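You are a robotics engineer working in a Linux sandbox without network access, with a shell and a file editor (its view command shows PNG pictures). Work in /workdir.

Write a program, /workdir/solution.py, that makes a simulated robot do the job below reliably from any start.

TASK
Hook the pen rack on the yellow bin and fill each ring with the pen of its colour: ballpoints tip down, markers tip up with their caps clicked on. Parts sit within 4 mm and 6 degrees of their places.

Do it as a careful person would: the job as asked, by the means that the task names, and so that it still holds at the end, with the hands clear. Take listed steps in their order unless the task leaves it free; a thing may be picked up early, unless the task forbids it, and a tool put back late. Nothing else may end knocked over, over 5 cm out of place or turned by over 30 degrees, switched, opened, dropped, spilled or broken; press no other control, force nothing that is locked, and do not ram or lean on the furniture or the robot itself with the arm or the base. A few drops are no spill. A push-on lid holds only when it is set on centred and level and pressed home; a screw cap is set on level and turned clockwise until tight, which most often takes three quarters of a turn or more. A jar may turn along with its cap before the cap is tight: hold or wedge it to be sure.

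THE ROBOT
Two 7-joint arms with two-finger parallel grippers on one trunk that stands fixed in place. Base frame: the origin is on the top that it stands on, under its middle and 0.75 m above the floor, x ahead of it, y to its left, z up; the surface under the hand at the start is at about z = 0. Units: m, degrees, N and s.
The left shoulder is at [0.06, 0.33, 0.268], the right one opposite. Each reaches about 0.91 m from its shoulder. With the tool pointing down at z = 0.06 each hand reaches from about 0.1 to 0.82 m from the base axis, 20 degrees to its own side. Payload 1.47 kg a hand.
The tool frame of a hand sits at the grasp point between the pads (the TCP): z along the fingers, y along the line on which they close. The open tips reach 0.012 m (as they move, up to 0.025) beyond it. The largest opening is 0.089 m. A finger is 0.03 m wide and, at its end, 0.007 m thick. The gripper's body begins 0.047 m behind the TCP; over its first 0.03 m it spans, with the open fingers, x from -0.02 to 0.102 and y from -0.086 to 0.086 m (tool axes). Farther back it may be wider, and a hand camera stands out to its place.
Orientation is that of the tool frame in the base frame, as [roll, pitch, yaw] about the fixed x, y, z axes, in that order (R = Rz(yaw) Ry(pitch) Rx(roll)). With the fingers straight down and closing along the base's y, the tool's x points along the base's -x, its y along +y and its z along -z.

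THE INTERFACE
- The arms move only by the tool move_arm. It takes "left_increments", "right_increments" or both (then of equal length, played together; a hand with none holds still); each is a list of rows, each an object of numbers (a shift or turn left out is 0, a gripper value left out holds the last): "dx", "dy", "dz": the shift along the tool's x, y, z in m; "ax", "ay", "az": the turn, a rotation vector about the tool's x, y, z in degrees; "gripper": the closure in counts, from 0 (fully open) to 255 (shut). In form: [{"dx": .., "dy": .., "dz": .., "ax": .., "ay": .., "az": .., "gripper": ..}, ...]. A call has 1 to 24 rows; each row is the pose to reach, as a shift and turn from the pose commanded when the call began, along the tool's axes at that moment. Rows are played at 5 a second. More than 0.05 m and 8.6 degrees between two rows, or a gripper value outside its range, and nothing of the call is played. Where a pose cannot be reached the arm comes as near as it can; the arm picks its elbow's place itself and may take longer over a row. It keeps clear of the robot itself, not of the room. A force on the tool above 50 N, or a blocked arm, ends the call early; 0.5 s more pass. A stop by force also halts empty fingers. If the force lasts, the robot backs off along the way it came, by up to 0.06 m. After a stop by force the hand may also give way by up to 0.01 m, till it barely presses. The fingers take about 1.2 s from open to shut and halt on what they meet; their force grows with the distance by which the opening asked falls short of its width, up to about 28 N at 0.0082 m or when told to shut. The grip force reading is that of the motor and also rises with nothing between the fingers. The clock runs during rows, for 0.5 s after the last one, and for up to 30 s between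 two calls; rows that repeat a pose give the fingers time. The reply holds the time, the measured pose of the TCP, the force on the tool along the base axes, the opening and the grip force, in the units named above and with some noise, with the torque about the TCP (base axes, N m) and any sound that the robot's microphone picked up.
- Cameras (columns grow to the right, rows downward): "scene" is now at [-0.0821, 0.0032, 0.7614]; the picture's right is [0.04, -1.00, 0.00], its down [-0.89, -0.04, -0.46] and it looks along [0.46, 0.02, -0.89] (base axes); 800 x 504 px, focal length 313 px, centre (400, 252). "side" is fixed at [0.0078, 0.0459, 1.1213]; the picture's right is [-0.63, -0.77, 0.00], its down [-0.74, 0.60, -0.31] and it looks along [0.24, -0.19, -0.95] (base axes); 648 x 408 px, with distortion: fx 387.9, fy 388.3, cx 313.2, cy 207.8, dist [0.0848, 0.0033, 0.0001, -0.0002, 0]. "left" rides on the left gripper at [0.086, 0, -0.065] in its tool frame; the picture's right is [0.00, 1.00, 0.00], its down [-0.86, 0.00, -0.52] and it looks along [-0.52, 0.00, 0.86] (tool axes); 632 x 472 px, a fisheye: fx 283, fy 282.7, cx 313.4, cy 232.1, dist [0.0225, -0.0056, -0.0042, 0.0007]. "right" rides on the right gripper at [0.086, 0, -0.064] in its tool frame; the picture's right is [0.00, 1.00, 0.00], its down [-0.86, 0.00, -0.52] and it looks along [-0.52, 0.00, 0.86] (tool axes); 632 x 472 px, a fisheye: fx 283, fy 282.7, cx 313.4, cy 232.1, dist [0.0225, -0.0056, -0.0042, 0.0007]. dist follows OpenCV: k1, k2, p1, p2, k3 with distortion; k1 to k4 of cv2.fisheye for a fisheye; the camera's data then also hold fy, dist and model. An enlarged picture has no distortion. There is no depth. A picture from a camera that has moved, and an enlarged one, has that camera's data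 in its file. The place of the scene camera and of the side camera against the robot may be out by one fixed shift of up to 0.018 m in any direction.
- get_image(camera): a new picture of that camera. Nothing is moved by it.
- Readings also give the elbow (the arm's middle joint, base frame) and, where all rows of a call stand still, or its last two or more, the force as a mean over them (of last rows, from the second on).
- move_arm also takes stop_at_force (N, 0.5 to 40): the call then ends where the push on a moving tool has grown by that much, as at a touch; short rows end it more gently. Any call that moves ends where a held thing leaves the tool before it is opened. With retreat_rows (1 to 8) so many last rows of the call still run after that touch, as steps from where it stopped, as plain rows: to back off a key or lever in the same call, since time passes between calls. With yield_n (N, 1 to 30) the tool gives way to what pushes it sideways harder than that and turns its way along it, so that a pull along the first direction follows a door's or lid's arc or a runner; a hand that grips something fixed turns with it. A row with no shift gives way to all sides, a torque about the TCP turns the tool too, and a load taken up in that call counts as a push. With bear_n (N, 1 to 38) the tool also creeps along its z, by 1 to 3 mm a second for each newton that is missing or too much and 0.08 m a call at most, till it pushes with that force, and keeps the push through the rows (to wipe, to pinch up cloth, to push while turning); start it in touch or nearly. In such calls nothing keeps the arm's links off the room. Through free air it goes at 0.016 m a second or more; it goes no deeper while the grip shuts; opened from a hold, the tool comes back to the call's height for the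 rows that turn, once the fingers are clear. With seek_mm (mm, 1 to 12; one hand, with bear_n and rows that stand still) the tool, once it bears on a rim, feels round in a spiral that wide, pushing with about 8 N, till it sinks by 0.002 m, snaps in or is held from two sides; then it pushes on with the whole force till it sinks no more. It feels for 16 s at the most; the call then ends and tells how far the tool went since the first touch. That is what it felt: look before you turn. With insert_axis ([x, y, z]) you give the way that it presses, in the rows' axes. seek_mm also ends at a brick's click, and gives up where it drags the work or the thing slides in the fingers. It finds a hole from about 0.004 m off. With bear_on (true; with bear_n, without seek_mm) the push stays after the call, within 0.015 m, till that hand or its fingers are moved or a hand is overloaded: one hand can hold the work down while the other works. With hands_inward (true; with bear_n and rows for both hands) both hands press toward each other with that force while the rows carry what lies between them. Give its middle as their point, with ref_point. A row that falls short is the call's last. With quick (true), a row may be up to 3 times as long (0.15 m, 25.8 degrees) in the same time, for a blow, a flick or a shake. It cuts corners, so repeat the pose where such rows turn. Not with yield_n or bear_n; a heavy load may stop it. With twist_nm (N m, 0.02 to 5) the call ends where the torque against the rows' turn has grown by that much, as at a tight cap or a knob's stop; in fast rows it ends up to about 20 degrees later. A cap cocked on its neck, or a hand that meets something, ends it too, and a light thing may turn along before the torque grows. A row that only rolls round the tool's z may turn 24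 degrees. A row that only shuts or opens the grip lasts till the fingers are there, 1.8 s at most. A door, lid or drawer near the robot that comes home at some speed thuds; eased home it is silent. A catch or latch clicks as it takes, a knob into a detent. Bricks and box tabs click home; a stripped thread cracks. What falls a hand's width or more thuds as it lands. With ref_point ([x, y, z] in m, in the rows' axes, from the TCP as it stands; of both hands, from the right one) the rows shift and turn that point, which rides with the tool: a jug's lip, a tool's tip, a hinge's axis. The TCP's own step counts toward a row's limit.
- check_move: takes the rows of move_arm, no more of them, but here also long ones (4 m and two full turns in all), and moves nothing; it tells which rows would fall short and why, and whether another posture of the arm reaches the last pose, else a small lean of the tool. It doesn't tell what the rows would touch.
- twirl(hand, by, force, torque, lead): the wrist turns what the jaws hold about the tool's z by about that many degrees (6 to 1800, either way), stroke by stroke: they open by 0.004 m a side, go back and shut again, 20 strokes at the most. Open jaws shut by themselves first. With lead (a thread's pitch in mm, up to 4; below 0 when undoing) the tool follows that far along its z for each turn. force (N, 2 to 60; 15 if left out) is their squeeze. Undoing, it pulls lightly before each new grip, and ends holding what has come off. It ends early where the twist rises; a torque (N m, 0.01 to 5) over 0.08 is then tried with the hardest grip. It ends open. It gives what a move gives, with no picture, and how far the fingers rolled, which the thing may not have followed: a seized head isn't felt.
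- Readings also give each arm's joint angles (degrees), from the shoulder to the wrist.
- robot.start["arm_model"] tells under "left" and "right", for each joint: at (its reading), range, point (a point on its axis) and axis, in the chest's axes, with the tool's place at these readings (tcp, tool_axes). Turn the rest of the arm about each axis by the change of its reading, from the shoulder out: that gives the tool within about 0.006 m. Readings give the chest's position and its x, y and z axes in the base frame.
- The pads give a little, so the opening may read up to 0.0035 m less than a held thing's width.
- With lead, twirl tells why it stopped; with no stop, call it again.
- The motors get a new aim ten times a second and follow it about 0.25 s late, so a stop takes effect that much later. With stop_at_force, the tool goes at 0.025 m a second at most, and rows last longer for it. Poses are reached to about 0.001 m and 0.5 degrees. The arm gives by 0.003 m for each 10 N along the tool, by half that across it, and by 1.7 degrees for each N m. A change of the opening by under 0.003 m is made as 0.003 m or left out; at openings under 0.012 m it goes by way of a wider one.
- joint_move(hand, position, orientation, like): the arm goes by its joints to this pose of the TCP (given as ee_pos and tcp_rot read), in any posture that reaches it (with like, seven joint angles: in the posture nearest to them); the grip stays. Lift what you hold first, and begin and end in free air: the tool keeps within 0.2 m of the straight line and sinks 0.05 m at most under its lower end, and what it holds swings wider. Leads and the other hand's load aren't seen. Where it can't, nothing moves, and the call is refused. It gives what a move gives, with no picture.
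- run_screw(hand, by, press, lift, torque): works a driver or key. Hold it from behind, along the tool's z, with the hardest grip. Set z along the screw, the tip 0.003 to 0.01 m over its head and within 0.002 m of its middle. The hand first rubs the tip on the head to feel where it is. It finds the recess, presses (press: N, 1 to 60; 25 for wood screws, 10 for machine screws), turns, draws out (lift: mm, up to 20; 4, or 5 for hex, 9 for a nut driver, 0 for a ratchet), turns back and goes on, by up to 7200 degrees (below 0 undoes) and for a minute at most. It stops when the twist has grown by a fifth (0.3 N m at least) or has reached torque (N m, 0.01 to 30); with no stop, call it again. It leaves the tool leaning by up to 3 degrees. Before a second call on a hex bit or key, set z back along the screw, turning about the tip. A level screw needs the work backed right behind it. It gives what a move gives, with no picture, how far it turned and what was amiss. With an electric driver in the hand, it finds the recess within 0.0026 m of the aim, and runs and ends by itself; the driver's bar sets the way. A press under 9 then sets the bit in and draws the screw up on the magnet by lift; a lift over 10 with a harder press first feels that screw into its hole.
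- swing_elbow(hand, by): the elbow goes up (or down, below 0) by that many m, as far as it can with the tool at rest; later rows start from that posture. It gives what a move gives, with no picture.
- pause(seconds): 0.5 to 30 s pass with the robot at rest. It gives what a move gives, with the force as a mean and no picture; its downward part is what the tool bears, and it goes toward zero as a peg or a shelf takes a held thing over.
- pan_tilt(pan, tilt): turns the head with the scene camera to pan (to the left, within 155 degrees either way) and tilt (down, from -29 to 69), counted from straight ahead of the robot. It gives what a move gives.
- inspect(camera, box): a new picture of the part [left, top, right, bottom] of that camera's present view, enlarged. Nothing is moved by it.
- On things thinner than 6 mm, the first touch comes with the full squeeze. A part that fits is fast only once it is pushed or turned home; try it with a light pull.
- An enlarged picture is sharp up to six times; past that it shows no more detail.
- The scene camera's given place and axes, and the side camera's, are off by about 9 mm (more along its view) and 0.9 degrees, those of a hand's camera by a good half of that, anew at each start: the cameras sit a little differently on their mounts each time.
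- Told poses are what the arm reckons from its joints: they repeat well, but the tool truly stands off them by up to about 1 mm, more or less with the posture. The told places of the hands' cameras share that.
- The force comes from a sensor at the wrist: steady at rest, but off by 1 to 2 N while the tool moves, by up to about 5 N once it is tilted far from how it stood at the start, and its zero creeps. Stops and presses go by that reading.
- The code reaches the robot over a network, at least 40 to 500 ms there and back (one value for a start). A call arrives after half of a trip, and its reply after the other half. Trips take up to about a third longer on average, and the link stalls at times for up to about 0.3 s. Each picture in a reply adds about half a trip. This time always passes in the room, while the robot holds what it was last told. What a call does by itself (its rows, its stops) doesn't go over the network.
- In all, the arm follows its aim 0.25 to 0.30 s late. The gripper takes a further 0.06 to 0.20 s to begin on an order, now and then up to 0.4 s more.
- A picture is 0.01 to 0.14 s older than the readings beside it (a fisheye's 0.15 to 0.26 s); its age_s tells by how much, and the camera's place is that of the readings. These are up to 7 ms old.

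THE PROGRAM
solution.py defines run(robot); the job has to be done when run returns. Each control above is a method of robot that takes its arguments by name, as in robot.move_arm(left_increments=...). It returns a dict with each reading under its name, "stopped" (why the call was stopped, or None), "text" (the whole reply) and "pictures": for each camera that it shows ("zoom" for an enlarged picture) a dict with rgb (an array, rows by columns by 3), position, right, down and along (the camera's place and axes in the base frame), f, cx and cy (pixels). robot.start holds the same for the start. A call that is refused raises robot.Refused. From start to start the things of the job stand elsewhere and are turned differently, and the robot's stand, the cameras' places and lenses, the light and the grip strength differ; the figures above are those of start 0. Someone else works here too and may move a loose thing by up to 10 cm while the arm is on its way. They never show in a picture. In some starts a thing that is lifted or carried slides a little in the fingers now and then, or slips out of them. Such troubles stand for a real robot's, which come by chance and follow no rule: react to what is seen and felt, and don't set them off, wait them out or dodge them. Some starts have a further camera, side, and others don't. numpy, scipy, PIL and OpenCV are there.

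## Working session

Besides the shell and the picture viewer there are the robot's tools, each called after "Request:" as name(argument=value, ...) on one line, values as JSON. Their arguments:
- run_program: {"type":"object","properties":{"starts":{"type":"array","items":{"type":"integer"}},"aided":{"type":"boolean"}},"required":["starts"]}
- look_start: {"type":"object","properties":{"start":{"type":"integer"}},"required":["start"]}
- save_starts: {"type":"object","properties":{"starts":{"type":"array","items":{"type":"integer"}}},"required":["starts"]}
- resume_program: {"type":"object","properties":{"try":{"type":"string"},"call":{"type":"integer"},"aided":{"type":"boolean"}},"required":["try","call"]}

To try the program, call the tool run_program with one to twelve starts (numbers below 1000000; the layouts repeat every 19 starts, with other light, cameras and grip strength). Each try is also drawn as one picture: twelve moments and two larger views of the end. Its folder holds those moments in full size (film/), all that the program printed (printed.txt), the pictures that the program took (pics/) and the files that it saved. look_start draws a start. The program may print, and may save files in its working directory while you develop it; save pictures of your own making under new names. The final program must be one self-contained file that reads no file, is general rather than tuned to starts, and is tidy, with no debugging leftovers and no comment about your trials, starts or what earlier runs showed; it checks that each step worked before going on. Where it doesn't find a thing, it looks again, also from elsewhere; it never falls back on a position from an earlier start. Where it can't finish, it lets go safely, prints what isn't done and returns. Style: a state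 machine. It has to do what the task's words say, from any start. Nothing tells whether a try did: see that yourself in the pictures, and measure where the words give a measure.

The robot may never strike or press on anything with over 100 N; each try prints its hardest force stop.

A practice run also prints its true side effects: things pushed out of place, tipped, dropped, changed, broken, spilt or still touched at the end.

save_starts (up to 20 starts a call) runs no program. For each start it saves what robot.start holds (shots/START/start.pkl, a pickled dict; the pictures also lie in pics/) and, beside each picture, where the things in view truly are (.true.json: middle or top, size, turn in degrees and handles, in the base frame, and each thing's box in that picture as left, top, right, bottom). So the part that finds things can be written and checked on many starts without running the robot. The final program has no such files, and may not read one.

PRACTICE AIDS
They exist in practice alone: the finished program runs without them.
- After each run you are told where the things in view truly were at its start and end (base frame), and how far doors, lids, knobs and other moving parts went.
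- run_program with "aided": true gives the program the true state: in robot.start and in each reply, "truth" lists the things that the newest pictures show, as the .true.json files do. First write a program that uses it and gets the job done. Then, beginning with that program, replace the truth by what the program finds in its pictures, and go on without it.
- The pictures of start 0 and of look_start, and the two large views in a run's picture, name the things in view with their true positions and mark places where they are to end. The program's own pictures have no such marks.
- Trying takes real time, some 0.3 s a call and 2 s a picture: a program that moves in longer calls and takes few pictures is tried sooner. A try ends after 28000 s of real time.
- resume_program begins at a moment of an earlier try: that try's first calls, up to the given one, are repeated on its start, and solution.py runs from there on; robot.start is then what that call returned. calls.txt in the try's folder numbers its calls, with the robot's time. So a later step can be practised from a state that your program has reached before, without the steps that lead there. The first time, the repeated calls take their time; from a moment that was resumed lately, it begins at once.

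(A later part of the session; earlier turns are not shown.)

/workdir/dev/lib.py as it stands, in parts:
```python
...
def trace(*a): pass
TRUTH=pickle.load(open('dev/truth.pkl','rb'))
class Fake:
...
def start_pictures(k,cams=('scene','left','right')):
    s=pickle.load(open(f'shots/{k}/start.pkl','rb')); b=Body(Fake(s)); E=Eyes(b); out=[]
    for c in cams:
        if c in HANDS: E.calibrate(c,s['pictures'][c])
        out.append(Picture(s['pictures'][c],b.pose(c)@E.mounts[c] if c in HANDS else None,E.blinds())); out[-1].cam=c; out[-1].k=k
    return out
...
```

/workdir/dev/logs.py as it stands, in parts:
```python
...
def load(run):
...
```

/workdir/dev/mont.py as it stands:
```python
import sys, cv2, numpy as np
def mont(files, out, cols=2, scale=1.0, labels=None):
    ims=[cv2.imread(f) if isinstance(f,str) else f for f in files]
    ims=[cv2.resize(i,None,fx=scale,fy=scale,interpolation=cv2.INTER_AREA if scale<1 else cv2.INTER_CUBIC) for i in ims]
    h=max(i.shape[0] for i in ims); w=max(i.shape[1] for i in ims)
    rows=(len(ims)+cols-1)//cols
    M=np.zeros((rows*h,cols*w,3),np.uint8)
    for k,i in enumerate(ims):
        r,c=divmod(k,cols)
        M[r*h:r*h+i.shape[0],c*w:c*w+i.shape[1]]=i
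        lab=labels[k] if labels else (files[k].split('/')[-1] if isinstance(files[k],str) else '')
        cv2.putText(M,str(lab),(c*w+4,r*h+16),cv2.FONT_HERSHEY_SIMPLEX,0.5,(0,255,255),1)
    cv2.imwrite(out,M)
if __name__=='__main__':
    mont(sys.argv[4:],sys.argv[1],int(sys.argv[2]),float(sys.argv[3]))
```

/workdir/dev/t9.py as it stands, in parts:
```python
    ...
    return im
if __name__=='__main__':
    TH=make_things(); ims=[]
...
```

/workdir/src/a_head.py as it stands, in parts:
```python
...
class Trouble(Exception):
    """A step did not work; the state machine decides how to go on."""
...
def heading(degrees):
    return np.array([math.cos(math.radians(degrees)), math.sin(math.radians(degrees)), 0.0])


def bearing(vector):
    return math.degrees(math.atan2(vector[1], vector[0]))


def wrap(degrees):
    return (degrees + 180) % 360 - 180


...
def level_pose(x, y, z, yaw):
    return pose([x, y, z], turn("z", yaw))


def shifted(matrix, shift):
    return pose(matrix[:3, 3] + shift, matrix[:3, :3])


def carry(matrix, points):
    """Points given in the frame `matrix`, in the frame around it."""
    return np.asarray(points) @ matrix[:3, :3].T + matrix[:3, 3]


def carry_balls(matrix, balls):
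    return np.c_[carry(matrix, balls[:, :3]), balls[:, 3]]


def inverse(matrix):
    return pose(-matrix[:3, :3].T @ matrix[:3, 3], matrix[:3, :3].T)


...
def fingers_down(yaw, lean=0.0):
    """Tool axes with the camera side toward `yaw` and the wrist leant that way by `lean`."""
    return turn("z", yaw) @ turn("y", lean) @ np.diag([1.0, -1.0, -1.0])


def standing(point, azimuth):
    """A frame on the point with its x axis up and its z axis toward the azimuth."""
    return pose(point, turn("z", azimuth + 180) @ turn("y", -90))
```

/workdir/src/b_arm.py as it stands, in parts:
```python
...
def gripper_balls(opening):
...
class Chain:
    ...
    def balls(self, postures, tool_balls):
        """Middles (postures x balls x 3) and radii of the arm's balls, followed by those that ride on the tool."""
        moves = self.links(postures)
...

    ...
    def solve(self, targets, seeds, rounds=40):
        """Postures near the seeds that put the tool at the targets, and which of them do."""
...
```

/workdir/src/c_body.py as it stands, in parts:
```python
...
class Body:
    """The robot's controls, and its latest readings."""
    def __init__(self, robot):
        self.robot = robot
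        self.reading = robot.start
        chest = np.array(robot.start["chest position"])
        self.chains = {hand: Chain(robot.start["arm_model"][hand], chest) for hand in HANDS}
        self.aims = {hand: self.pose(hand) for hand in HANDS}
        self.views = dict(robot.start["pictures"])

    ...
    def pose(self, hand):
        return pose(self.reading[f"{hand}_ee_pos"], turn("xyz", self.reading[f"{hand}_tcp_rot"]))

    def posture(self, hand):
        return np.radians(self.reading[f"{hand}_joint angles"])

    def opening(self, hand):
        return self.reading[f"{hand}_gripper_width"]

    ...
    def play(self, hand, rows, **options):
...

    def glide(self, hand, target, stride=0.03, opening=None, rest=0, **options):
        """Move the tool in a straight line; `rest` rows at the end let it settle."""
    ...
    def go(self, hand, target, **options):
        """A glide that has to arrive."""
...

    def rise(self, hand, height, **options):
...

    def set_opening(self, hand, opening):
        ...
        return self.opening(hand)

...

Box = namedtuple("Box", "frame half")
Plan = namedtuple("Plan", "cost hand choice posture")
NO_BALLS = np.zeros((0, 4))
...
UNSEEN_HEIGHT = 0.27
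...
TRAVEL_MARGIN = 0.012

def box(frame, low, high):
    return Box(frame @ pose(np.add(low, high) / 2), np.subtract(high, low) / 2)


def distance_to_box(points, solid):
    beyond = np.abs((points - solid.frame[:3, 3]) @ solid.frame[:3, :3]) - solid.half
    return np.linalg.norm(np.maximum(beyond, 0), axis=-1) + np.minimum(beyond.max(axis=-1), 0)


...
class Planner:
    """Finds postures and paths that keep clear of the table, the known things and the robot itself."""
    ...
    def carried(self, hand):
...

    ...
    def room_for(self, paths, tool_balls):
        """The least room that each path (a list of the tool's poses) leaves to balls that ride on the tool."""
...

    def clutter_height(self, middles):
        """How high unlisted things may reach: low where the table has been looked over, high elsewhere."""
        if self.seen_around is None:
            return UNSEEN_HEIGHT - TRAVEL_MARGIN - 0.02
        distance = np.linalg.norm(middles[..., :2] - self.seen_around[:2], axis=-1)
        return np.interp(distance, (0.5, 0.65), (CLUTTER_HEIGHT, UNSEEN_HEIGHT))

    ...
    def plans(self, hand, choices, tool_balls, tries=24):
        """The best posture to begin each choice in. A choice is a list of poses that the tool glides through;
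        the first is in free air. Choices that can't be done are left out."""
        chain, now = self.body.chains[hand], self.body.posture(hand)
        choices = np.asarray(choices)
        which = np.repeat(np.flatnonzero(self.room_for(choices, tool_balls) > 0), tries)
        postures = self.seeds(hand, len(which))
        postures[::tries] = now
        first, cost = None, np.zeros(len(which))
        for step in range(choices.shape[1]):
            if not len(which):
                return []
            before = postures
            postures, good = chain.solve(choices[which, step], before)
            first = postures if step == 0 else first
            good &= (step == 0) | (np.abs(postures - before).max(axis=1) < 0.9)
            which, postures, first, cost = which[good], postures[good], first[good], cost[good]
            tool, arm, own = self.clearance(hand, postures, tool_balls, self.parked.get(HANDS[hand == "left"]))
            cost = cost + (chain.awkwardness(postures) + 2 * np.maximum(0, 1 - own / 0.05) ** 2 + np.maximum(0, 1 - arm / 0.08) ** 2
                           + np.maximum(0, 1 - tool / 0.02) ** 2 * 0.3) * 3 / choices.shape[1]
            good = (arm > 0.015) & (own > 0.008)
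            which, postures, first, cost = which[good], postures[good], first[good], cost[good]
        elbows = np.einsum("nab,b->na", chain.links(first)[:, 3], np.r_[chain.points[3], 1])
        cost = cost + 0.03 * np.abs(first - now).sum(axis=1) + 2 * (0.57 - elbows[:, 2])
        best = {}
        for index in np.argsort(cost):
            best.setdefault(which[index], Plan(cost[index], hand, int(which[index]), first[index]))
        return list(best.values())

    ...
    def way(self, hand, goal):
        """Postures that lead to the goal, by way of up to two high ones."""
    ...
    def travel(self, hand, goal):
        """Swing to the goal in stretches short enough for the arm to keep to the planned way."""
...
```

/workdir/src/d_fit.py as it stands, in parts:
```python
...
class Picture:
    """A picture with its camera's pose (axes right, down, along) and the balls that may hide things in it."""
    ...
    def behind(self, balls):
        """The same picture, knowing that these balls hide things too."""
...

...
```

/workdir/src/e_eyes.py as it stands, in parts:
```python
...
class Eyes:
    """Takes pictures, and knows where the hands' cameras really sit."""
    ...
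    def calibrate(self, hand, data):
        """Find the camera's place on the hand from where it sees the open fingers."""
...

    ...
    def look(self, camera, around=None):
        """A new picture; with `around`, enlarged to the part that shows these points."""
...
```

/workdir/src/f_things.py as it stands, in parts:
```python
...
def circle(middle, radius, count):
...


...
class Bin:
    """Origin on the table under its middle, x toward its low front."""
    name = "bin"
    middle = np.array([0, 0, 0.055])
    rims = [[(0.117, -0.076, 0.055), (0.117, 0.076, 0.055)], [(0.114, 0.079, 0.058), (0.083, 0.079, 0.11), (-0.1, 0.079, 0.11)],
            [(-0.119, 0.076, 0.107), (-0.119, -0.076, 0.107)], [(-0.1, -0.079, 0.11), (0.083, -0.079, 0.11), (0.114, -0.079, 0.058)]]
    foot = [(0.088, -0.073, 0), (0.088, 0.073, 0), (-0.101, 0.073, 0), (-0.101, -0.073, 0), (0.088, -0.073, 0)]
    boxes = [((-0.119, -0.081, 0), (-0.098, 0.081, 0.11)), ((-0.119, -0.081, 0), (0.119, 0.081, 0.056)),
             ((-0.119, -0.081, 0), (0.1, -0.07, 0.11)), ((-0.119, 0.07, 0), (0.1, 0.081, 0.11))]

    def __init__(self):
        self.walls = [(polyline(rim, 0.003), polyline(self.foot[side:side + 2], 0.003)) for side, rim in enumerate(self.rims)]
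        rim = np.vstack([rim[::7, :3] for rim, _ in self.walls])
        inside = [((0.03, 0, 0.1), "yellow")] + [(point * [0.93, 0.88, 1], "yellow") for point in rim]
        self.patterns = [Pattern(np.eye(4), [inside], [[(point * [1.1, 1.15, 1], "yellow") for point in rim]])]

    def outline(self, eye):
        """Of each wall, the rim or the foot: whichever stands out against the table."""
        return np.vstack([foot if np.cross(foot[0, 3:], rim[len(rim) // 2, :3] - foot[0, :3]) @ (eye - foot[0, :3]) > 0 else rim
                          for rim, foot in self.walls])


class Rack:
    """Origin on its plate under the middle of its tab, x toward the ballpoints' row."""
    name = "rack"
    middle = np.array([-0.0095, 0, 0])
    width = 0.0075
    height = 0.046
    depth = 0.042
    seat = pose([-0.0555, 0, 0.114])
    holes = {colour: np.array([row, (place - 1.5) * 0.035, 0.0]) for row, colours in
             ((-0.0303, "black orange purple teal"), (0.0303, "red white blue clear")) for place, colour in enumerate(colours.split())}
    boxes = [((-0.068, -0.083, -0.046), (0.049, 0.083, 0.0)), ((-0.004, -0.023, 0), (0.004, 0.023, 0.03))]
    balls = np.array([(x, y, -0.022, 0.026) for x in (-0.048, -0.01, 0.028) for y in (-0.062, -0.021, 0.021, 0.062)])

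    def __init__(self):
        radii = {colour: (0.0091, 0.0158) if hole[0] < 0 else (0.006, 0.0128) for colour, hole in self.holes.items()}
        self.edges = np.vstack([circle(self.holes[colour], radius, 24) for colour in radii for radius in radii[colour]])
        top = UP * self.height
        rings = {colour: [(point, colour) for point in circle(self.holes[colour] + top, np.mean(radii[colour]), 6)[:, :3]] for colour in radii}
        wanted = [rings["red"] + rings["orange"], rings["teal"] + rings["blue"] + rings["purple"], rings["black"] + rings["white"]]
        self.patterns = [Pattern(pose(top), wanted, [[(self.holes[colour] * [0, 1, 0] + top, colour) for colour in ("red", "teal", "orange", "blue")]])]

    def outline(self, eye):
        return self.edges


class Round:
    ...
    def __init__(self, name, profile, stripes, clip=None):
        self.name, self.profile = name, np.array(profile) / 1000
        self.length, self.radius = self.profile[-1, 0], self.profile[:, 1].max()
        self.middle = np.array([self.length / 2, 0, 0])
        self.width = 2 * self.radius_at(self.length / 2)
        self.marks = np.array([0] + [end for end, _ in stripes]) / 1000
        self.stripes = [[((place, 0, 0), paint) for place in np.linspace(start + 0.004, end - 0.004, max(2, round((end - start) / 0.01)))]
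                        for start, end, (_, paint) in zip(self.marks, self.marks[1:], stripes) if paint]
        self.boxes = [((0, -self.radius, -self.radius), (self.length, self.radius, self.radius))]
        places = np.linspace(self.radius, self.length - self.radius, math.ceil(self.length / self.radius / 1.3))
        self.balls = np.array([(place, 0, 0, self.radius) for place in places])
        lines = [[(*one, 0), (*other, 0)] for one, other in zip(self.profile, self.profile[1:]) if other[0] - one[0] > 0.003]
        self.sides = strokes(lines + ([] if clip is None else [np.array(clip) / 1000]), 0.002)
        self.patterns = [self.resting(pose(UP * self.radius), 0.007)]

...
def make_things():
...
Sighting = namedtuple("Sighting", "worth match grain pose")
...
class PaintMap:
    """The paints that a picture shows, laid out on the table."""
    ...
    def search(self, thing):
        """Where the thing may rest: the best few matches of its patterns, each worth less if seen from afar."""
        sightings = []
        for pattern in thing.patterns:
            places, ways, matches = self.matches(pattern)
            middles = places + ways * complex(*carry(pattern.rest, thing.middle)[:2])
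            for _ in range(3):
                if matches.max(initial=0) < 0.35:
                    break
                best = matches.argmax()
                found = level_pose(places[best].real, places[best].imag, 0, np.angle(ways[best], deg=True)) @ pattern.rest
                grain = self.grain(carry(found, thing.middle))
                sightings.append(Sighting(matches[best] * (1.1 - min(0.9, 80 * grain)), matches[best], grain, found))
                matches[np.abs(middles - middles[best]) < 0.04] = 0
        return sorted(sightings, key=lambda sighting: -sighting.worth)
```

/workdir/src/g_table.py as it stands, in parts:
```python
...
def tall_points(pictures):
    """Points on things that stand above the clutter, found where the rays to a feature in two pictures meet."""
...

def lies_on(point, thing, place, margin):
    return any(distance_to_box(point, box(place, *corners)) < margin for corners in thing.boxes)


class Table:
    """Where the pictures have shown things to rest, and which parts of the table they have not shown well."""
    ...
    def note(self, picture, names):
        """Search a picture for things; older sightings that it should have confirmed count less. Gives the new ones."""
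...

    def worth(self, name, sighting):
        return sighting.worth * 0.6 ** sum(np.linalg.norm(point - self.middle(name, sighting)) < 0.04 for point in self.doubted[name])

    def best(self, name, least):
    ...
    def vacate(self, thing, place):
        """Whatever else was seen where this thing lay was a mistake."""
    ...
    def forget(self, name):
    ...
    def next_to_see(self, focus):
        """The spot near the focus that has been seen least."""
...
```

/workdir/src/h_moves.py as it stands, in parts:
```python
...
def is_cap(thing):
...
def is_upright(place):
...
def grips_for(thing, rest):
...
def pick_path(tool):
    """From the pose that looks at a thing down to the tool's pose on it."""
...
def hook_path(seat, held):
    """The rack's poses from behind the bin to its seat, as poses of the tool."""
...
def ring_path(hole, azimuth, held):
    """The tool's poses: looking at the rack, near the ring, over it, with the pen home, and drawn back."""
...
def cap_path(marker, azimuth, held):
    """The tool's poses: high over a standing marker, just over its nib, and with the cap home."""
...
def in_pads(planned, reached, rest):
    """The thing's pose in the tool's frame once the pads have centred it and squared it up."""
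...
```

```bash
cd /workdir; python3 - <<'E'
p='/workdir/src/c_body.py'; s=open(p).read()
s=s.replace('Box = namedtuple("Box", "frame half")','Box = namedtuple("Box", "frame half rounding")')
s=s.replace('''def box(frame, low, high):
    return Box(frame @ pose(np.add(low, high) / 2), np.subtract(high, low) / 2)
''','''def solids_of(thing, place):
    return [Box(place @ pose(np.add(low, high) / 2), np.subtract(high, low) / 2, thing.rounding) for low, high in thing.boxes]
''').replace("np.minimum(beyond.max(axis=-1), 0)","np.minimum(beyond.max(axis=-1), 0) - solid.rounding")
s=s.replace("            return UNSEEN_HEIGHT - TRAVEL_MARGIN - 0.02\n","            return UNSEEN_HEIGHT\n")
s=s.replace("cost + 0.03 * np.abs(first - now)","cost + 0.06 * np.abs(first - now)")
open(p,'w').write(s)
p='/workdir/src/f_things.py'; s=open(p).read()
s=s.replace('''    middle = np.array([0, 0, 0.055])
''','''    middle = np.array([0, 0, 0.055])
    rounding = 0
''').replace('''    width = 0.0075
''','''    rounding = 0
    width = 0.0075
''').replace('''        self.boxes = [((0, -self.radius, -self.radius), (self.length, self.radius, self.radius))]
''','''        self.boxes, self.rounding = [((0.003, 0, 0), (self.length - 0.003, 0, 0))], self.radius + 0.001
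''')
open(p,'w').write(s)
p='/workdir/src/g_table.py'; s=open(p).read()
s=s.replace('''def lies_on(point, thing, place, margin):
    return any(distance_to_box(point, box(place, *corners)) < margin for corners in thing.boxes)
''','''def lies_on(points, thing, place, margin):
    return np.min([distance_to_box(points, solid) for solid in solids_of(thing, place)], axis=0) < margin
''')
s=s.replace('''    def worth(self, name, sighting):
        return sighting.worth * 0.6 ** sum(np.linalg.norm(point - self.middle(name, sighting)) < 0.04 for point in self.doubted[name])
''','''    def doubts(self, name, sighting):
        return sum(np.linalg.norm(point - self.middle(name, sighting)) < 0.04 for point in self.doubted[name])

    def worth(self, name, sighting):
        return sighting.worth * 0.6 ** self.doubts(name, sighting)
''')
open(p,'w').write(s)
E
cat > src/i_job.py <<'E'


# ---------------------------------------------------------------- the job

Transfer = namedtuple("Transfer", "cost hand grip posture")
SURE = 0.65
MOST_SETBACKS = 7
MOST_LOOKS = 9
HAND_CHANGE_COST = 0.5
SET_DOWN_COST = 20


class Job:
    """The state machine. Each state is a method that does one step, checks it and returns the next state."""

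    def __init__(self, robot):
        self.body = Body(robot)
        self.planner, self.eyes = Planner(self.body), Eyes(self.body)
        self.things = make_things()
        self.table = Table(self.things)
        self.todo, self.undone = [name for name in self.things if name != "bin"], []
        self.bin = self.rack = self.focus = None
        self.placed = {}  # poses in the rack's frame
        self.away = set(HANDS)  # the arms that are not parked
        self.free_spots = []
        # The present step: who takes what, from where, how it is held (in the tool's frame) and from which side it goes home.
        self.hand = self.thing = self.sighting = self.rest = self.grip = self.held = self.azimuth = None
        self.setbacks = self.looks = 0

    def run(self):
        state = self.survey
        while state:
            try:
                trace("STATE", self, state)
                state = state()
            except Trouble as trouble:
                self.setbacks += 1
                print(f"{self.thing.name if self.thing else 'survey'}: {trouble}")
                state = self.recover if self.setbacks < 2 * MOST_SETBACKS else self.report

    # ------------------------------------------------------------ what is where

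    def furnish(self):
        """Tell the planner what stands in the way."""
        places = {name: self.rack @ place for name, place in self.placed.items()}
        if self.bin is not None:
            places["bin"] = self.bin
        for name in self.todo[1:]:
            sighting = self.table.best(name, SURE)
            if sighting and (self.rest is None or not lies_on(self.table.middle(name, sighting), self.thing, self.rest, 0.015)):
                places[name] = sighting.pose
        self.planner.solids = [solid for name, place in places.items() for solid in solids_of(self.things[name], place)]
        self.planner.load = NO_BALLS if self.held is None else carry_balls(self.held, self.thing.balls)

    def showing(self, picture, name):
        """The picture, knowing which other things may hide this one."""
        places = {other: self.rack @ place for other, place in self.placed.items()}
        if self.held is not None:
            places[self.thing.name] = self.body.pose(self.hand) @ self.held
        return picture.behind(np.vstack([NO_BALLS] + [carry_balls(place, self.things[other].balls) for other, place in places.items() if other != name]))

    def find_bin(self, pictures):
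        """Search the pictures for the bin; its outline tells its front from its back."""
        thing = self.things["bin"]
        sightings = sorted((sighting for picture in pictures for sighting in PaintMap(picture).search(thing)), key=lambda sighting: -sighting.worth)
        fits = [fit(pictures, thing.outline, sighting.pose @ level_pose(0, 0, 0, yaw), (0.02, 0.02, 0, 0, 0, 6), 0.04, sharpness=0.0006)
                for sighting in sightings[:3] for yaw in (0, 180)]
        place, found = max(fits, key=lambda result: result[1], default=(None, 0))
        trace("bin", place, found)
        if found < 0.8:
            raise Trouble("the bin is not to be seen")
        self.bin = place

    def fit_bin(self, pictures):
        place, found = fit(pictures, self.things["bin"].outline, self.bin, (0.01, 0.01, 0, 0, 0, 3), 0.02, sharpness=0.0005)
        trace("bin", place, found)
        if found < 0.8:
            self.find_bin(pictures)
        else:
            self.bin = place

    def fit_rack(self, picture, doubt):
        place, found = fit([self.showing(picture, "rack")], self.things["rack"].outline, self.rack, (doubt, doubt, 0, 0, 0, 400 * doubt), 2 * doubt)
        trace("rack", place, found)
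        if found < 0.6:
            raise Trouble("the rack is not where it was")
        self.rack, self.bin = place, place @ inverse(Rack.seat)

    def fit_hold(self, picture):
        """Measure how the thing lies in the fingers; gives whether that has changed much."""
        self.check_hold()
        tool = self.body.pose(self.hand)
        pads = inverse(self.held) @ pose([0, 0, 0.018])
        place, found = fit([self.showing(picture, self.thing.name)], self.thing.outline, tool @ self.held, (0.005, 0.0005, 0.003, 0.4, 3, 0.4), 0.01, pads)
        distance, angle = gap(tool @ self.held @ pads, place @ pads)
        trace("hold", inverse(self.held @ pads) @ inverse(tool) @ place @ pads, found)
        if found > 0.5:
            self.held = inverse(tool) @ place
        return found > 0.5 and (distance > 0.005 or angle > 5)

    def check_hold(self):
        if abs(self.body.opening(self.hand) - self.thing.width + 0.001) > 0.003:
            raise Trouble("it is not in the fingers")

    def held_pose(self):
        return self.body.pose(self.hand) @ self.held

    def home(self):
        """Where the present thing belongs."""
        if self.thing.name == "rack":
            return self.bin @ Rack.seat
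        if is_cap(self.thing):
            return self.marker() @ pose([CAP_SEAT, 0, 0])
        return standing(self.hole() - UP * Rack.depth, self.azimuth)

    def hole(self):
        return carry(self.rack, Rack.holes[self.thing.name])

    def marker(self):
        return self.rack @ self.placed[self.thing.name.split()[0]]

    # ------------------------------------------------------------ planning

    def path_home(self, azimuth, held):
        if self.thing.name == "rack":
            return hook_path(self.home(), held)
        return cap_path(self.marker(), azimuth, held) if is_cap(self.thing) else ring_path(self.hole(), azimuth, held)

    def deliveries(self, hand, held):
        """Plans to take the thing home if it is held so; each one's choice is its azimuth."""
        azimuths = [0] if self.thing.name == "rack" else bearing(self.rack[:3, 0]) + np.arange(0, 360, 15)
        paths = np.array([self.path_home(azimuth, held) for azimuth in azimuths])
        roomy = np.flatnonzero(self.planner.room_for(paths[:, :2 if is_cap(self.thing) else 3], carry_balls(held, self.thing.balls)) > 0)
        plans = self.planner.plans(hand, paths[roomy], gripper_balls(self.thing.width + RELEASE_WIDER)) if len(roomy) else []
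        return [plan._replace(choice=azimuths[roomy[plan.choice]]) for plan in plans]

    def best_transfer(self, rest):
        """The hand and grip that take the thing from its rest to its home most easily."""
        grips, transfers = grips_for(self.thing, rest), []
        for hand in HANDS:
            onward = {}
            for plan in self.planner.plans(hand, [pick_path(rest @ grip.tool) for grip in grips], gripper_balls(self.thing.width + OPEN_WIDER)):
                grip = grips[plan.choice]
                if grip.kind not in onward:
                    onward[grip.kind] = min((way.cost for way in self.deliveries(hand, inverse(grip.tool))), default=SET_DOWN_COST)
                transfers.append(Transfer(plan.cost + grip.cost + onward[grip.kind] + HAND_CHANGE_COST * (hand != self.hand), hand, grip, plan.posture))
        return min(transfers, key=lambda transfer: transfer.cost, default=None)

    def park(self, hand):
        if hand in self.away:
            self.planner.travel(hand, self.planner.parked[hand])
            self.away.remove(hand)

    def move(self, hand, posture):
        """Swing one arm to a posture, the other one being out of the way."""
        self.park(HANDS[hand == "left"])
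        self.hand = hand
        self.away.add(hand)
        self.planner.travel(hand, posture)

    def look_from(self, poses, hands=HANDS):
        """A picture from whichever of the tool's poses is easiest to reach, if any is."""
        self.furnish()
        plans = [plan for hand in hands for plan in self.planner.plans(hand, [[tool] for tool in poses], self.planner.carried(hand))]
        if not plans:
            return None
        plan = min(plans, key=lambda plan: plan.cost + 2 * HAND_CHANGE_COST * (plan.hand != self.hand))
        self.move(plan.hand, plan.posture)
        return self.showing(self.eyes.look(plan.hand), None)

    def settle(self, target):
        """Glide to the target, and take up what the held thing's lower end still lacks."""
        self.body.go(self.hand, target, rest=1)
        lack = (target @ self.held)[:3, 3] - self.held_pose()[:3, 3]
        self.body.go(self.hand, shifted(target, lack), rest=1)

    # ------------------------------------------------------------ states

    def survey(self):
        """Park the arms, and look the table over with the head and then with the nearer hand."""
        head = Picture(self.body.views["scene"])
        self.focus = head.eye - head.frame[:3, 2] * head.eye[2] / head.frame[2, 2]
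        for hand, side in zip(HANDS, (1, -1)):
            shoulder = self.body.chains[hand].shoulder * [1, 1, 0]
            azimuth = side * np.clip(side * bearing(shoulder - self.focus) % 360, 80, 135)
            poses = [[pose(shoulder + 0.36 * heading(azimuth) + 0.42 * UP, fingers_down(azimuth + yaw))] for yaw in (0, 90, 180, 270)]
            self.planner.parked[hand] = self.planner.plans(hand, poses, gripper_balls(FULL_OPENING))[0].posture
        hands = sorted(HANDS, key=lambda hand: -np.linalg.norm(self.body.chains[hand].shoulder - self.focus))
        for hand in hands:
            calibrated = self.eyes.calibrate(hand, self.body.robot.start["pictures"][hand])
            self.park(hand)
            if not calibrated:
                self.eyes.calibrate(hand, self.eyes.look(hand).data)
        self.table.note(self.eyes.look("scene"), self.things)
        return self.sweep

    def sweep(self):
        """Pass a camera along the near side of the bin, to find the bin and whatever stands tall behind it."""
        sighting = self.table.best("bin", 0.3)
        if sighting:
            self.focus = sighting.pose[:3, 3]
        self.hand = min(HANDS, key=lambda hand: np.linalg.norm(self.body.chains[hand].shoulder - self.focus))
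        out, pictures = bearing(self.focus), []
        for aside in (-0.15, -0.05, 0.05, 0.15):
            picture = self.look_from([pose(self.focus - 0.13 * heading(out) + aside * heading(out + 90) + 0.36 * UP, fingers_down(out + 180, 10))])
            if picture:
                pictures.append(picture)
                self.table.note(picture, self.things)
        self.find_bin(pictures)
        tall = tall_points(pictures)
        tall = tall[~lies_on(tall, self.things["bin"], self.bin, 0.04)]
        rack = self.table.best("rack", 0.4)
        if rack:
            tall = tall[~lies_on(tall, self.things["rack"], rack.pose, 0.03)]
        self.focus = self.planner.seen_around = self.bin[:3, 3]
        self.planner.tall = cKDTree(tall[:, :2]) if len(tall) else None
        return self.choose

    def choose(self):
        """Turn to the next thing, leaving out those that have nothing to go on."""
        self.thing = self.rest = None
        self.setbacks = self.looks = 0
        while self.todo and ("rack" in self.undone or self.todo[0].split()[0] in self.undone):
            self.undone.append(self.todo.pop(0))
        if not self.todo:
            return self.finish
        self.thing, self.focus = self.things[self.todo[0]], self.bin[:3, 3]
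        return self.find

    def find(self):
        """Take the best sighting of the thing; without a good one, look from elsewhere and ask for less."""
        self.rest = None
        self.sighting = self.table.best(self.thing.name, SURE - 0.04 * self.looks)
        if self.sighting:
            return self.approach
        if self.looks >= MOST_LOOKS:
            print(f"{self.thing.name}: not found")
            return self.give_up
        self.looks += 1
        spot = self.table.next_to_see(self.focus)
        trace("look at", spot)
        picture = self.look_from([pose(spot + 0.33 * UP, fingers_down(yaw, -12)) for yaw in range(0, 360, 45)])
        if picture:
            self.table.note(picture, self.todo)
        return self.find

    def approach(self):
        """Bring the hand that suits best over the sighting."""
        self.rest = self.sighting.pose
        self.furnish()
        transfer = self.best_transfer(self.rest)
        trace("sighting", self.sighting, transfer)
        if transfer is None:
            self.table.doubt(self.thing.name, self.sighting)
            return self.find
        self.grip = transfer.grip
        self.move(transfer.hand, transfer.posture)
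        return self.examine

    def examine(self):
        """Make sure from close by that it is the thing, and measure how it rests."""
        name, picture = self.thing.name, self.showing(self.eyes.look(self.hand), None)
        middle = self.table.middle(name, self.sighting)
        near = [sighting for sighting in self.table.note(picture, self.todo)[name] if np.linalg.norm(self.table.middle(name, sighting) - middle) < 0.04]
        found = 0
        if near:
            pivot = inverse(near[0].pose) @ pose(self.table.middle(name, near[0]))
            doubts = (0.006, 0.006, 0, 0, 0, 0 if is_upright(near[0].pose) else 4)
            self.rest, found = fit([picture], self.thing.outline, near[0].pose, doubts, 0.012, pivot)
            trace("rest", self.rest, found, near[0])
        if not near or min(found, near[0].match) < 0.6 - 0.08 * self.table.doubts(name, self.sighting):
            self.table.doubt(name, self.sighting)
            self.focus = middle
            return self.find
        self.furnish()
        grips = [grip for grip in grips_for(self.thing, self.rest) if grip.kind == self.grip.kind]
        paths = [[self.body.aims[self.hand]] + pick_path(self.rest @ grip.tool) for grip in grips]
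        plans = self.planner.plans(self.hand, paths, gripper_balls(self.thing.width + OPEN_WIDER), tries=1) if grips else []
        if not plans or np.linalg.norm(carry(self.rest, self.thing.middle) - middle) > 0.03:
            self.table.sightings[name].append(near[0]._replace(worth=1.1, pose=self.rest))
            self.setbacks += 1
            return self.find if self.setbacks < MOST_SETBACKS else self.give_up
        self.grip = grips[min(plans, key=lambda plan: plan.cost + grips[plan.choice].cost).choice]
        return self.grasp

    def grasp(self):
        """Come down gently, shut the fingers on the thing and lift it."""
        body, hand = self.body, self.hand
        _, above, tool = pick_path(self.rest @ self.grip.tool)
        body.go(hand, above, opening=self.thing.width + OPEN_WIDER)
        on_table = self.thing.name != "rack" and not is_upright(self.rest)
        body.go(hand, shifted(tool, UP * 0.005 * on_table), stride=0.005, stop_at_force=6)
        if on_table:
            body.glide(hand, shifted(tool, -UP * 0.005), stride=0.002, stop_at_force=3)
            touch = body.pose(hand)[2, 3] - tool[2, 3]
            trace("touch", touch)
            if touch > 0.0025:
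                raise Trouble("the fingers came down on something")
            tool = shifted(tool, UP * (touch + TIP_GAP + 0.0005))
            body.go(hand, tool, rest=1)
        body.set_opening(hand, 0)
        self.check_hold()
        self.held = in_pads(tool, body.pose(hand), shifted(self.rest, tool[:3, 3] - (self.rest @ self.grip.tool)[:3, 3] - UP * 0.0005 * on_table))
        self.table.vacate(self.thing, self.rest)
        self.free_spots.append(self.rest)
        body.go(hand, shifted(tool, UP * 0.13), stride=0.02)
        self.check_hold()
        return self.bring

    def bring(self):
        """Carry the thing to where the camera sees its home."""
        self.furnish()
        plans = self.deliveries(self.hand, self.held)
        trace("deliveries", plans[:3])
        if not plans:
            self.setbacks += 1
            return self.set_down
        self.azimuth = plans[0].choice
        self.move(self.hand, plans[0].posture)
        self.check_hold()
        return self.hook if self.thing.name == "rack" else self.press if is_cap(self.thing) else self.insert

    def hook(self):
        """Lower the rack into the bin, draw it against the back wall and let it down over the rim."""
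        body, hand = self.body, self.hand
        pictures = []
        for stops in ((), (1, 2)):
            for stop in stops:
                body.go(hand, self.path_home(0, self.held)[stop])
            picture = self.eyes.look(hand)
            self.fit_hold(picture)
            pictures.append(self.showing(picture, "bin"))
            self.fit_bin(pictures)
        seat = self.home() @ pose([0, (0, 0.002, -0.002, 0.004, -0.004)[self.setbacks % 5], 0])
        back = -0.002 - 0.0005 * self.setbacks
        over, inside, drawn, eased, down = (seat @ pose([along, 0, up]) @ inverse(self.held) for along, up in
                                            ((0.006, 0.06), (0.006, 0.012), (back, 0.012), (back + 0.001, 0.012), (back + 0.001, -0.004)))
        self.settle(over)
        body.go(hand, shifted(inside, body.aims[hand][:3, 3] - over[:3, 3]), stride=0.005, stop_at_force=5)
        body.go(hand, drawn, stride=0.003, rest=1)
        body.go(hand, eased, rest=1)
        body.glide(hand, down, stride=0.003, stop_at_force=5)
        self.check_hold()
        trace("height", self.held_pose()[2, 3] - seat[2, 3])
        if self.held_pose()[2, 3] - seat[2, 3] > 0.0025:
            raise Trouble("it did not go down on the bin")
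        self.rack = seat @ pose([back, 0, 0])
        return self.let_go

    def insert(self):
        """Line the pen up over its ring and lower it; if it lands on the rim, feel for the hole."""
        body, hand = self.body, self.hand
        picture = self.eyes.look(hand)
        self.fit_rack(picture, 0.008)
        if self.fit_hold(picture):
            self.setbacks += 1
            return self.bring
        for stop in (1, 2):
            body.go(hand, self.path_home(self.azimuth, self.held)[stop])
        picture = self.eyes.look(hand, around=np.vstack([carry(self.held_pose(), self.thing.balls[:, :3]), self.hole() + circle(np.zeros(3), 0.05, 8)[:, :3]]))
        self.fit_rack(picture, 0.003)
        self.fit_hold(picture)
        self.settle(shifted(self.path_home(self.azimuth, self.held)[2], -UP * 0.003))
        body.glide(hand, shifted(body.aims[hand], -UP * (Rack.depth + HOVER + 0.002)), stride=0.003, stop_at_force=4)
        trace("depth", self.hole() - self.held_pose()[:3, 3])
        if self.hole()[2] - self.held_pose()[2, 3] < Rack.depth - 0.006:
            self.check_hold()
            body.play(hand, [{}] * 2, bear_n=4, seek_mm=4, insert_axis=(-body.pose(hand)[2, :3]).tolist())
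            body.aims[hand] = body.pose(hand)
            trace("depth after seek", self.hole() - self.held_pose()[:3, 3])
        self.check_hold()
        if self.hole()[2] - self.held_pose()[2, 3] < Rack.depth - 0.006:
            raise Trouble("it did not go into its ring")
        return self.let_go

    def press(self):
        """Line the cap up over its marker's nib and press it home."""
        body, hand = self.body, self.hand
        marker = self.things[self.thing.name.split()[0]]
        for stop, doubt in ((0, 0.008), (1, 0.003)):
            body.go(hand, self.path_home(self.azimuth, self.held)[stop])
            picture = self.eyes.look(hand, around=carry(self.marker(), [(x, y, z) for x in (0.04, 0.19) for y in (-0.05, 0.05) for z in (-0.05, 0.05)]) if stop else None)
            self.fit_rack(picture, doubt)
            self.fit_hold(picture)
            place, found = fit([self.showing(picture, marker.name)], marker.outline, self.marker(), (0, 0.0007, 0.0007, 0, 2, 2), 0.008, pose([0.035, 0, 0]))
            trace("marker", place, found, carry(place, (0.136, 0, 0)))
            if found < 0.5:
                raise Trouble("its marker is not to be seen")
            self.placed[marker.name] = inverse(self.rack) @ place
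        nib = carry(self.marker(), (marker.length, 0, 0))
        self.settle(standing(nib + UP * 0.004, self.azimuth) @ inverse(self.held))
        home = standing(self.home()[:3, 3] - UP * 0.01, self.azimuth) @ inverse(self.held)
        reply = body.glide(hand, home, stride=0.002, stop_at_force=28)
        trace("pressed", self.held_pose()[:3, 3] - self.home()[:3, 3], reply["text"])
        return self.let_go

    def let_go(self):
        """Open the fingers a little and draw them off."""
        body, hand = self.body, self.hand
        body.rise(hand, 0.0005)
        body.set_opening(hand, self.thing.width + RELEASE_WIDER)
        held, self.held = self.held, None
        if abs(body.pose(hand)[2, 2]) > 0.7:
            body.rise(hand, 0.09)
        else:
            start = body.aims[hand]
            for back, up in ((0.04, 0.004), (0.11, 0.06)):
                body.go(hand, shifted(start, back * heading(self.azimuth) + up * UP))
        return self.check

    def check(self):
        """See that the thing sits where it belongs."""
        picture = self.eyes.look(self.hand)
        self.rack_seen = self.fit_rack(picture, 0.008) if self.thing.name != "rack" else None
        if self.thing.name == "rack":
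            self.fit_bin([picture.behind(carry_balls(self.rack, Rack.balls))])
            place, found = fit([picture], self.thing.outline, self.home(), (0.005, 0.005, 0.005, 1, 1, 3), 0.01)
            self.rack = level_pose(*place[:2, 3], Rack.seat[2, 3], bearing(place[:3, 0]))
        else:
            doubts = (0.004, 0.002, 0.002, 0, 2, 2)
            place, found = fit([self.showing(picture, self.thing.name)], self.thing.outline, self.home(), doubts, 0.008, pose([0.035, 0, 0]))
        trace("check", inverse(self.home()) @ place, found)
        if found < 0.5 or gap(self.home(), place)[0] > 0.006:
            raise Trouble("it is not in its place")
        self.placed[self.todo.pop(0)] = np.eye(4) if self.thing.name == "rack" else inverse(self.rack) @ self.home()
        return self.choose

    def recover(self):
        """Rise clear, and go on from what is in the fingers."""
        body, hand = self.body, self.hand
        if self.thing is None:
            return self.report if self.setbacks >= 3 else self.finish if not self.todo else self.survey
        if self.held is None or body.opening(hand) < self.thing.width - 0.004:
            self.focus = body.pose(hand)[:3, 3]
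            if self.held is not None:
                self.held = None
                self.table.forget(self.thing.name)
                self.looks = 0
            body.set_opening(hand, self.thing.width + OPEN_WIDER)
        if body.pose(hand)[2, 3] < 0.3:
            body.rise(hand, max(0.065, 0.16 - body.pose(hand)[2, 3]), stride=0.015)
        if self.setbacks >= MOST_SETBACKS:
            return self.give_up if self.held is None else self.set_down
        return self.find if self.held is None else self.bring

    def set_down(self):
        """Lay the thing down where something lay before, if possible so that it can be taken home from there."""
        raise NotImplementedError

    def give_up(self):
        self.undone.append(self.todo.pop(0))
        return self.choose

    def finish(self):
        self.furnish()
        for hand in HANDS:
            self.park(hand)
        return self.report

    def report(self):
        left = self.undone + self.todo
        print(f"Not done: {', '.join(left)}." if left else "The rack is on the bin and all pens are in it.")


def run(robot):
    Job(robot).run()
E
cat > dev/feas.py <<'E'
import sys; sys.path.insert(0,'dev')
from lib import *
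def truepose(TH,n,k):
    x,y,a=TRUTH[k%19][n]; return level_pose(x,y,0,a)@TH[n].patterns[0].rest
def setup(k):
    s=pickle.load(open(f'shots/{k}/start.pkl','rb')); J=Job(Fake(s)); b=J.body; TH=J.things
    def swing(hand,posture):
        T=b.chains[hand].tool(posture[None])[0]; b.reading=dict(b.reading); b.reading[hand+'_joint angles']=np.degrees(posture); b.reading[hand+'_ee_pos']=T[:3,3]; b.reading[hand+'_tcp_rot']=Rotation.from_matrix(T[:3,:3]).as_euler('xyz',degrees=True); b.aims[hand]=T; J.swings+=1
    b.swing=swing; J.swings=0
    J.eyes.look=lambda *a,**k:None; J.eyes.calibrate=lambda *a:True; J.table.note=lambda *a:None
    J.survey()
    J.bin=truepose(TH,'bin',k); J.planner.seen_around=J.bin[:3,3]
    J.planner.tall=cKDTree(carry(J.bin@level_pose(0.13,0.3,0,-10),[(x,y,0) for x in np.arange(-0.19,0.2,0.02) for y in(-0.07,-0.03,0.0)])[:,:2])
    for n in J.todo: J.table.sightings[n]=[Sighting(1,1,0.001,truepose(TH,n,k))]
    return J
if __name__=='__main__':
  for k in map(int,sys.argv[1:]):
    J=setup(k); b=J.body; out=[]; t=time.time()
    while J.todo:
        J.choose(); J.find(); J.rest=J.sighting.pose; J.furnish(); tr=J.best_transfer(J.rest); n=J.thing.name; tag=n[:3]+'C'*('cap' in n)
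        if n=='rack': J.rack=J.bin@Rack.seat
        J.azimuth=0
        if tr is None: out.append(f'{tag}:NONE')
        else:
            o=f'{tag}:{tr.hand[0]}{tr.grip.kind if tr.grip.kind!="top" else ""}/{tr.cost:.1f}'
            try:
                J.move(tr.hand,tr.posture); J.held=inverse(tr.grip.tool); b.reading[tr.hand+'_gripper_width']=J.thing.width
                q,ok=b.chains[tr.hand].solve(shifted(J.rest@tr.grip.tool,UP*0.13),tr.posture[None]); b.swing(tr.hand,q[0]); J.swings-=1
                if J.bring().__name__=='set_down': o+='RELAY'
                elif n!='rack': o+=f'@{wrap(J.azimuth-bearing(J.rack[:3,0])):.0f}'
            except Trouble as e: o+=f'[{e}]'
            out.append(o)
        J.held=None; J.placed[n]=inverse(J.rack)@J.home(); J.todo.pop(0)
    print(k,' '.join(out),J.swings,round(time.time()-t),flush=True)
E
(python3 dev/feas.py 0 1 2 3 4 5 6 7 8 9 > /tmp/f1 2>&1 & python3 dev/feas.py 10 11 12 13 14 15 16 17 18 > /tmp/f2 2>&1; wait); cat /tmp/f1 /tmp/f2
```

```text
0 rac:l-90/1.2 bla:l0/2.3@135 tea:l0/4.7@165 ora:r12/24.5RELAY pur:r12/20.9RELAY oraC:r/20.6RELAY purC:r/20.5RELAY red:l12/3.7[no free way for the left arm] whi:r12/4.5@15 blu:r12/2.0@0 cle:NONE 48 11
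1 rac:l-90/1.2 bla:l12/1.6@150 tea:l22/2.7@-180 ora:r0/23.0RELAY pur:r22/21.2RELAY oraC:r/20.5RELAY purC:r/20.6RELAY red:l12/3.5@-120 whi:r12/1.9@0 blu:l0/21.5RELAY cle:NONE 52 5
2 rac:l90/1.3 bla:l12/1.0@150 tea:l12/3.8@-180 ora:l0/1.9@150 pur:l12/2.1@-180 oraC:r/21.4RELAY purC:r/20.0RELAY red:r0/2.9@15 whi:r12/1.4@15 blu:r0/3.5@-15 cle:NONE 46 10
3 rac:l90/1.2 bla:l12/1.0@150 tea:l22/4.4@-165 ora:r12/22.6RELAY pur:l22/4.7@-180 oraC:r/20.8RELAY purC:r/20.4RELAY red:r12/1.8@15 whi:r12/1.2@15 blu:l0/21.3RELAY cle:NONE 44 6
4 rac:l-90/1.2 bla:l12/1.4@150 tea:l22/2.9@-180 ora:l12/3.0@150 pur:r12/21.9RELAY oraC:r/20.6RELAY purC:NONE red:r0/1.6@15 whi:r12/1.2@0 blu:l0/21.4RELAY cle:r12/5.6[no free way for the right arm] 44 8
5 rac:l90/1.2 bla:l0/2.3@-165 tea:l0/1.2@-150 ora:l12/2.0@-180 pur:l12/1.5@-180 oraC:l/20.3RELAY purC:l/20.1RELAY red:l22/1.4@15 whi:l12/3.5[no free way for the left arm] blu:l12/2.0@0 cle:NONE 41 11
6 rac:l-90/1.2 bla:l0/2.5@150 tea:l22/6.9@165 ora:r0/23.1RELAY pur:r12/21.4RELAY oraC:r/20.3RELAY purC:r/20.9RELAY red:r0/2.0@15 whi:r12/1.0@15 blu:l0/21.3RELAY cle:NONE 41 5
7 rac:l90/1.2 bla:l12/1.7@150 tea:l0/8.5@165 ora:r12/22.4RELAY pur:r12/20.6RELAY oraC:r/22.1RELAY purC:r/20.2RELAY red:r0/3.1@15 whi:r12/1.0@0 blu:l0/21.0RELAY cle:NONE 39 5
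8 rac:l-90/1.1 bla:l0/4.8@-165 tea:l0/1.5@-180 ora:l22/2.6@-180 pur:l12/1.3@-180 oraC:l/20.6RELAY purC:l/20.1RELAY red:l12/1.4@15 whi:l12/6.1@0 blu:l12/0.9@0 cle:NONE 44 9
9 rac:l90/1.2 bla:l12/1.3@150 tea:NONE ora:l22/3.5@165 pur:l22/2.9@-180 oraC:l/21.8RELAY purC:l/20.6RELAY red:l0/2.4[no free way for the left arm] whi:r12/2.0@15 blu:l0/21.4RELAY cle:NONE 36 9
<string>:1144: UserWarning: Gimbal lock detected. Setting third angle to zero since it is not possible to uniquely determine all angles.
10 rac:l90/1.2 bla:l12/1.4@150 tea:l12/6.4@165 ora:r12/22.0RELAY pur:r12/20.8RELAY oraC:r/20.7RELAY purC:r/20.7RELAY red:r0/3.0@15 whi:r0/3.6@15 blu:r12/1.6@0 cle:NONE 43 11
11 rac:l-90/1.1 bla:l0/2.0@150 tea:l0/5.0@-180 ora:NONE pur:r0/22.5RELAY oraC:r/20.5RELAY purC:r/21.2RELAY red:r0/2.7@15 whi:r12/1.0@15 blu:r12/2.0@0 cle:NONE 43 7
12 rac:l-90/1.2 bla:l12/1.1@150 tea:l22/2.9@-180 ora:r0/4.4@-180 pur:r22/3.0@-180 oraC:r/20.7RELAY purC:NONE red:r12/1.7@15 whi:r22/1.7@0 blu:r22/1.4@0 cle:NONE 44 8
13 rac:l-90/1.2 bla:l12/1.2@150 tea:l0/2.5@165 ora:l12/2.2@165 pur:r12/22.0RELAY oraC:r/20.2RELAY purC:r/20.5RELAY red:l12/3.6@-120 whi:r12/2.1@15 blu:l12/21.4RELAY cle:NONE 54 8
14 rac:l90/1.2 bla:l12/1.4@150 tea:l12/5.0@-180 ora:l12/2.1@165 pur:r12/21.7RELAY oraC:r/21.4RELAY purC:r/20.7RELAY red:r12/2.1@15 whi:r12/2.3@0 blu:l0/21.5RELAY cle:NONE 41 6
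15 rac:l-90/1.2 bla:l12/0.9@150 tea:l22/1.9@-180 ora:r12/22.2@-180 pur:r0/3.8@-180 oraC:r/20.6RELAY purC:r/21.4RELAY red:r12/1.1@15 whi:r22/2.8@0 blu:r12/1.3@0 cle:NONE 51 13
16 rac:r90/1.2 bla:l0/2.4@150 tea:l22/3.0@-180 ora:NONE pur:r22/4.9@-180 oraC:r/20.4RELAY purC:r/21.0RELAY red:r12/1.7@15 whi:r22/2.8@0 blu:r12/1.2@0 cle:NONE 43 7
17 rac:r-90/1.3 bla:r12/1.3@165 tea:NONE ora:r0/1.4@165 pur:r12/1.3@-180 oraC:r/20.9RELAY purC:r/20.4RELAY red:r12/1.9@-75 whi:r22/3.4@-15 blu:r22/3.6@-15 cle:NONE 33 5
18 rac:l90/1.2 bla:l12/1.7@150 tea:l22/4.7@-180 ora:r0/23.3RELAY pur:r12/21.0RELAY oraC:r/20.4RELAY purC:r/20.5RELAY red:r0/4.3@15 whi:r12/1.4@15 blu:l0/21.2RELAY cle:NONE 36 5
```

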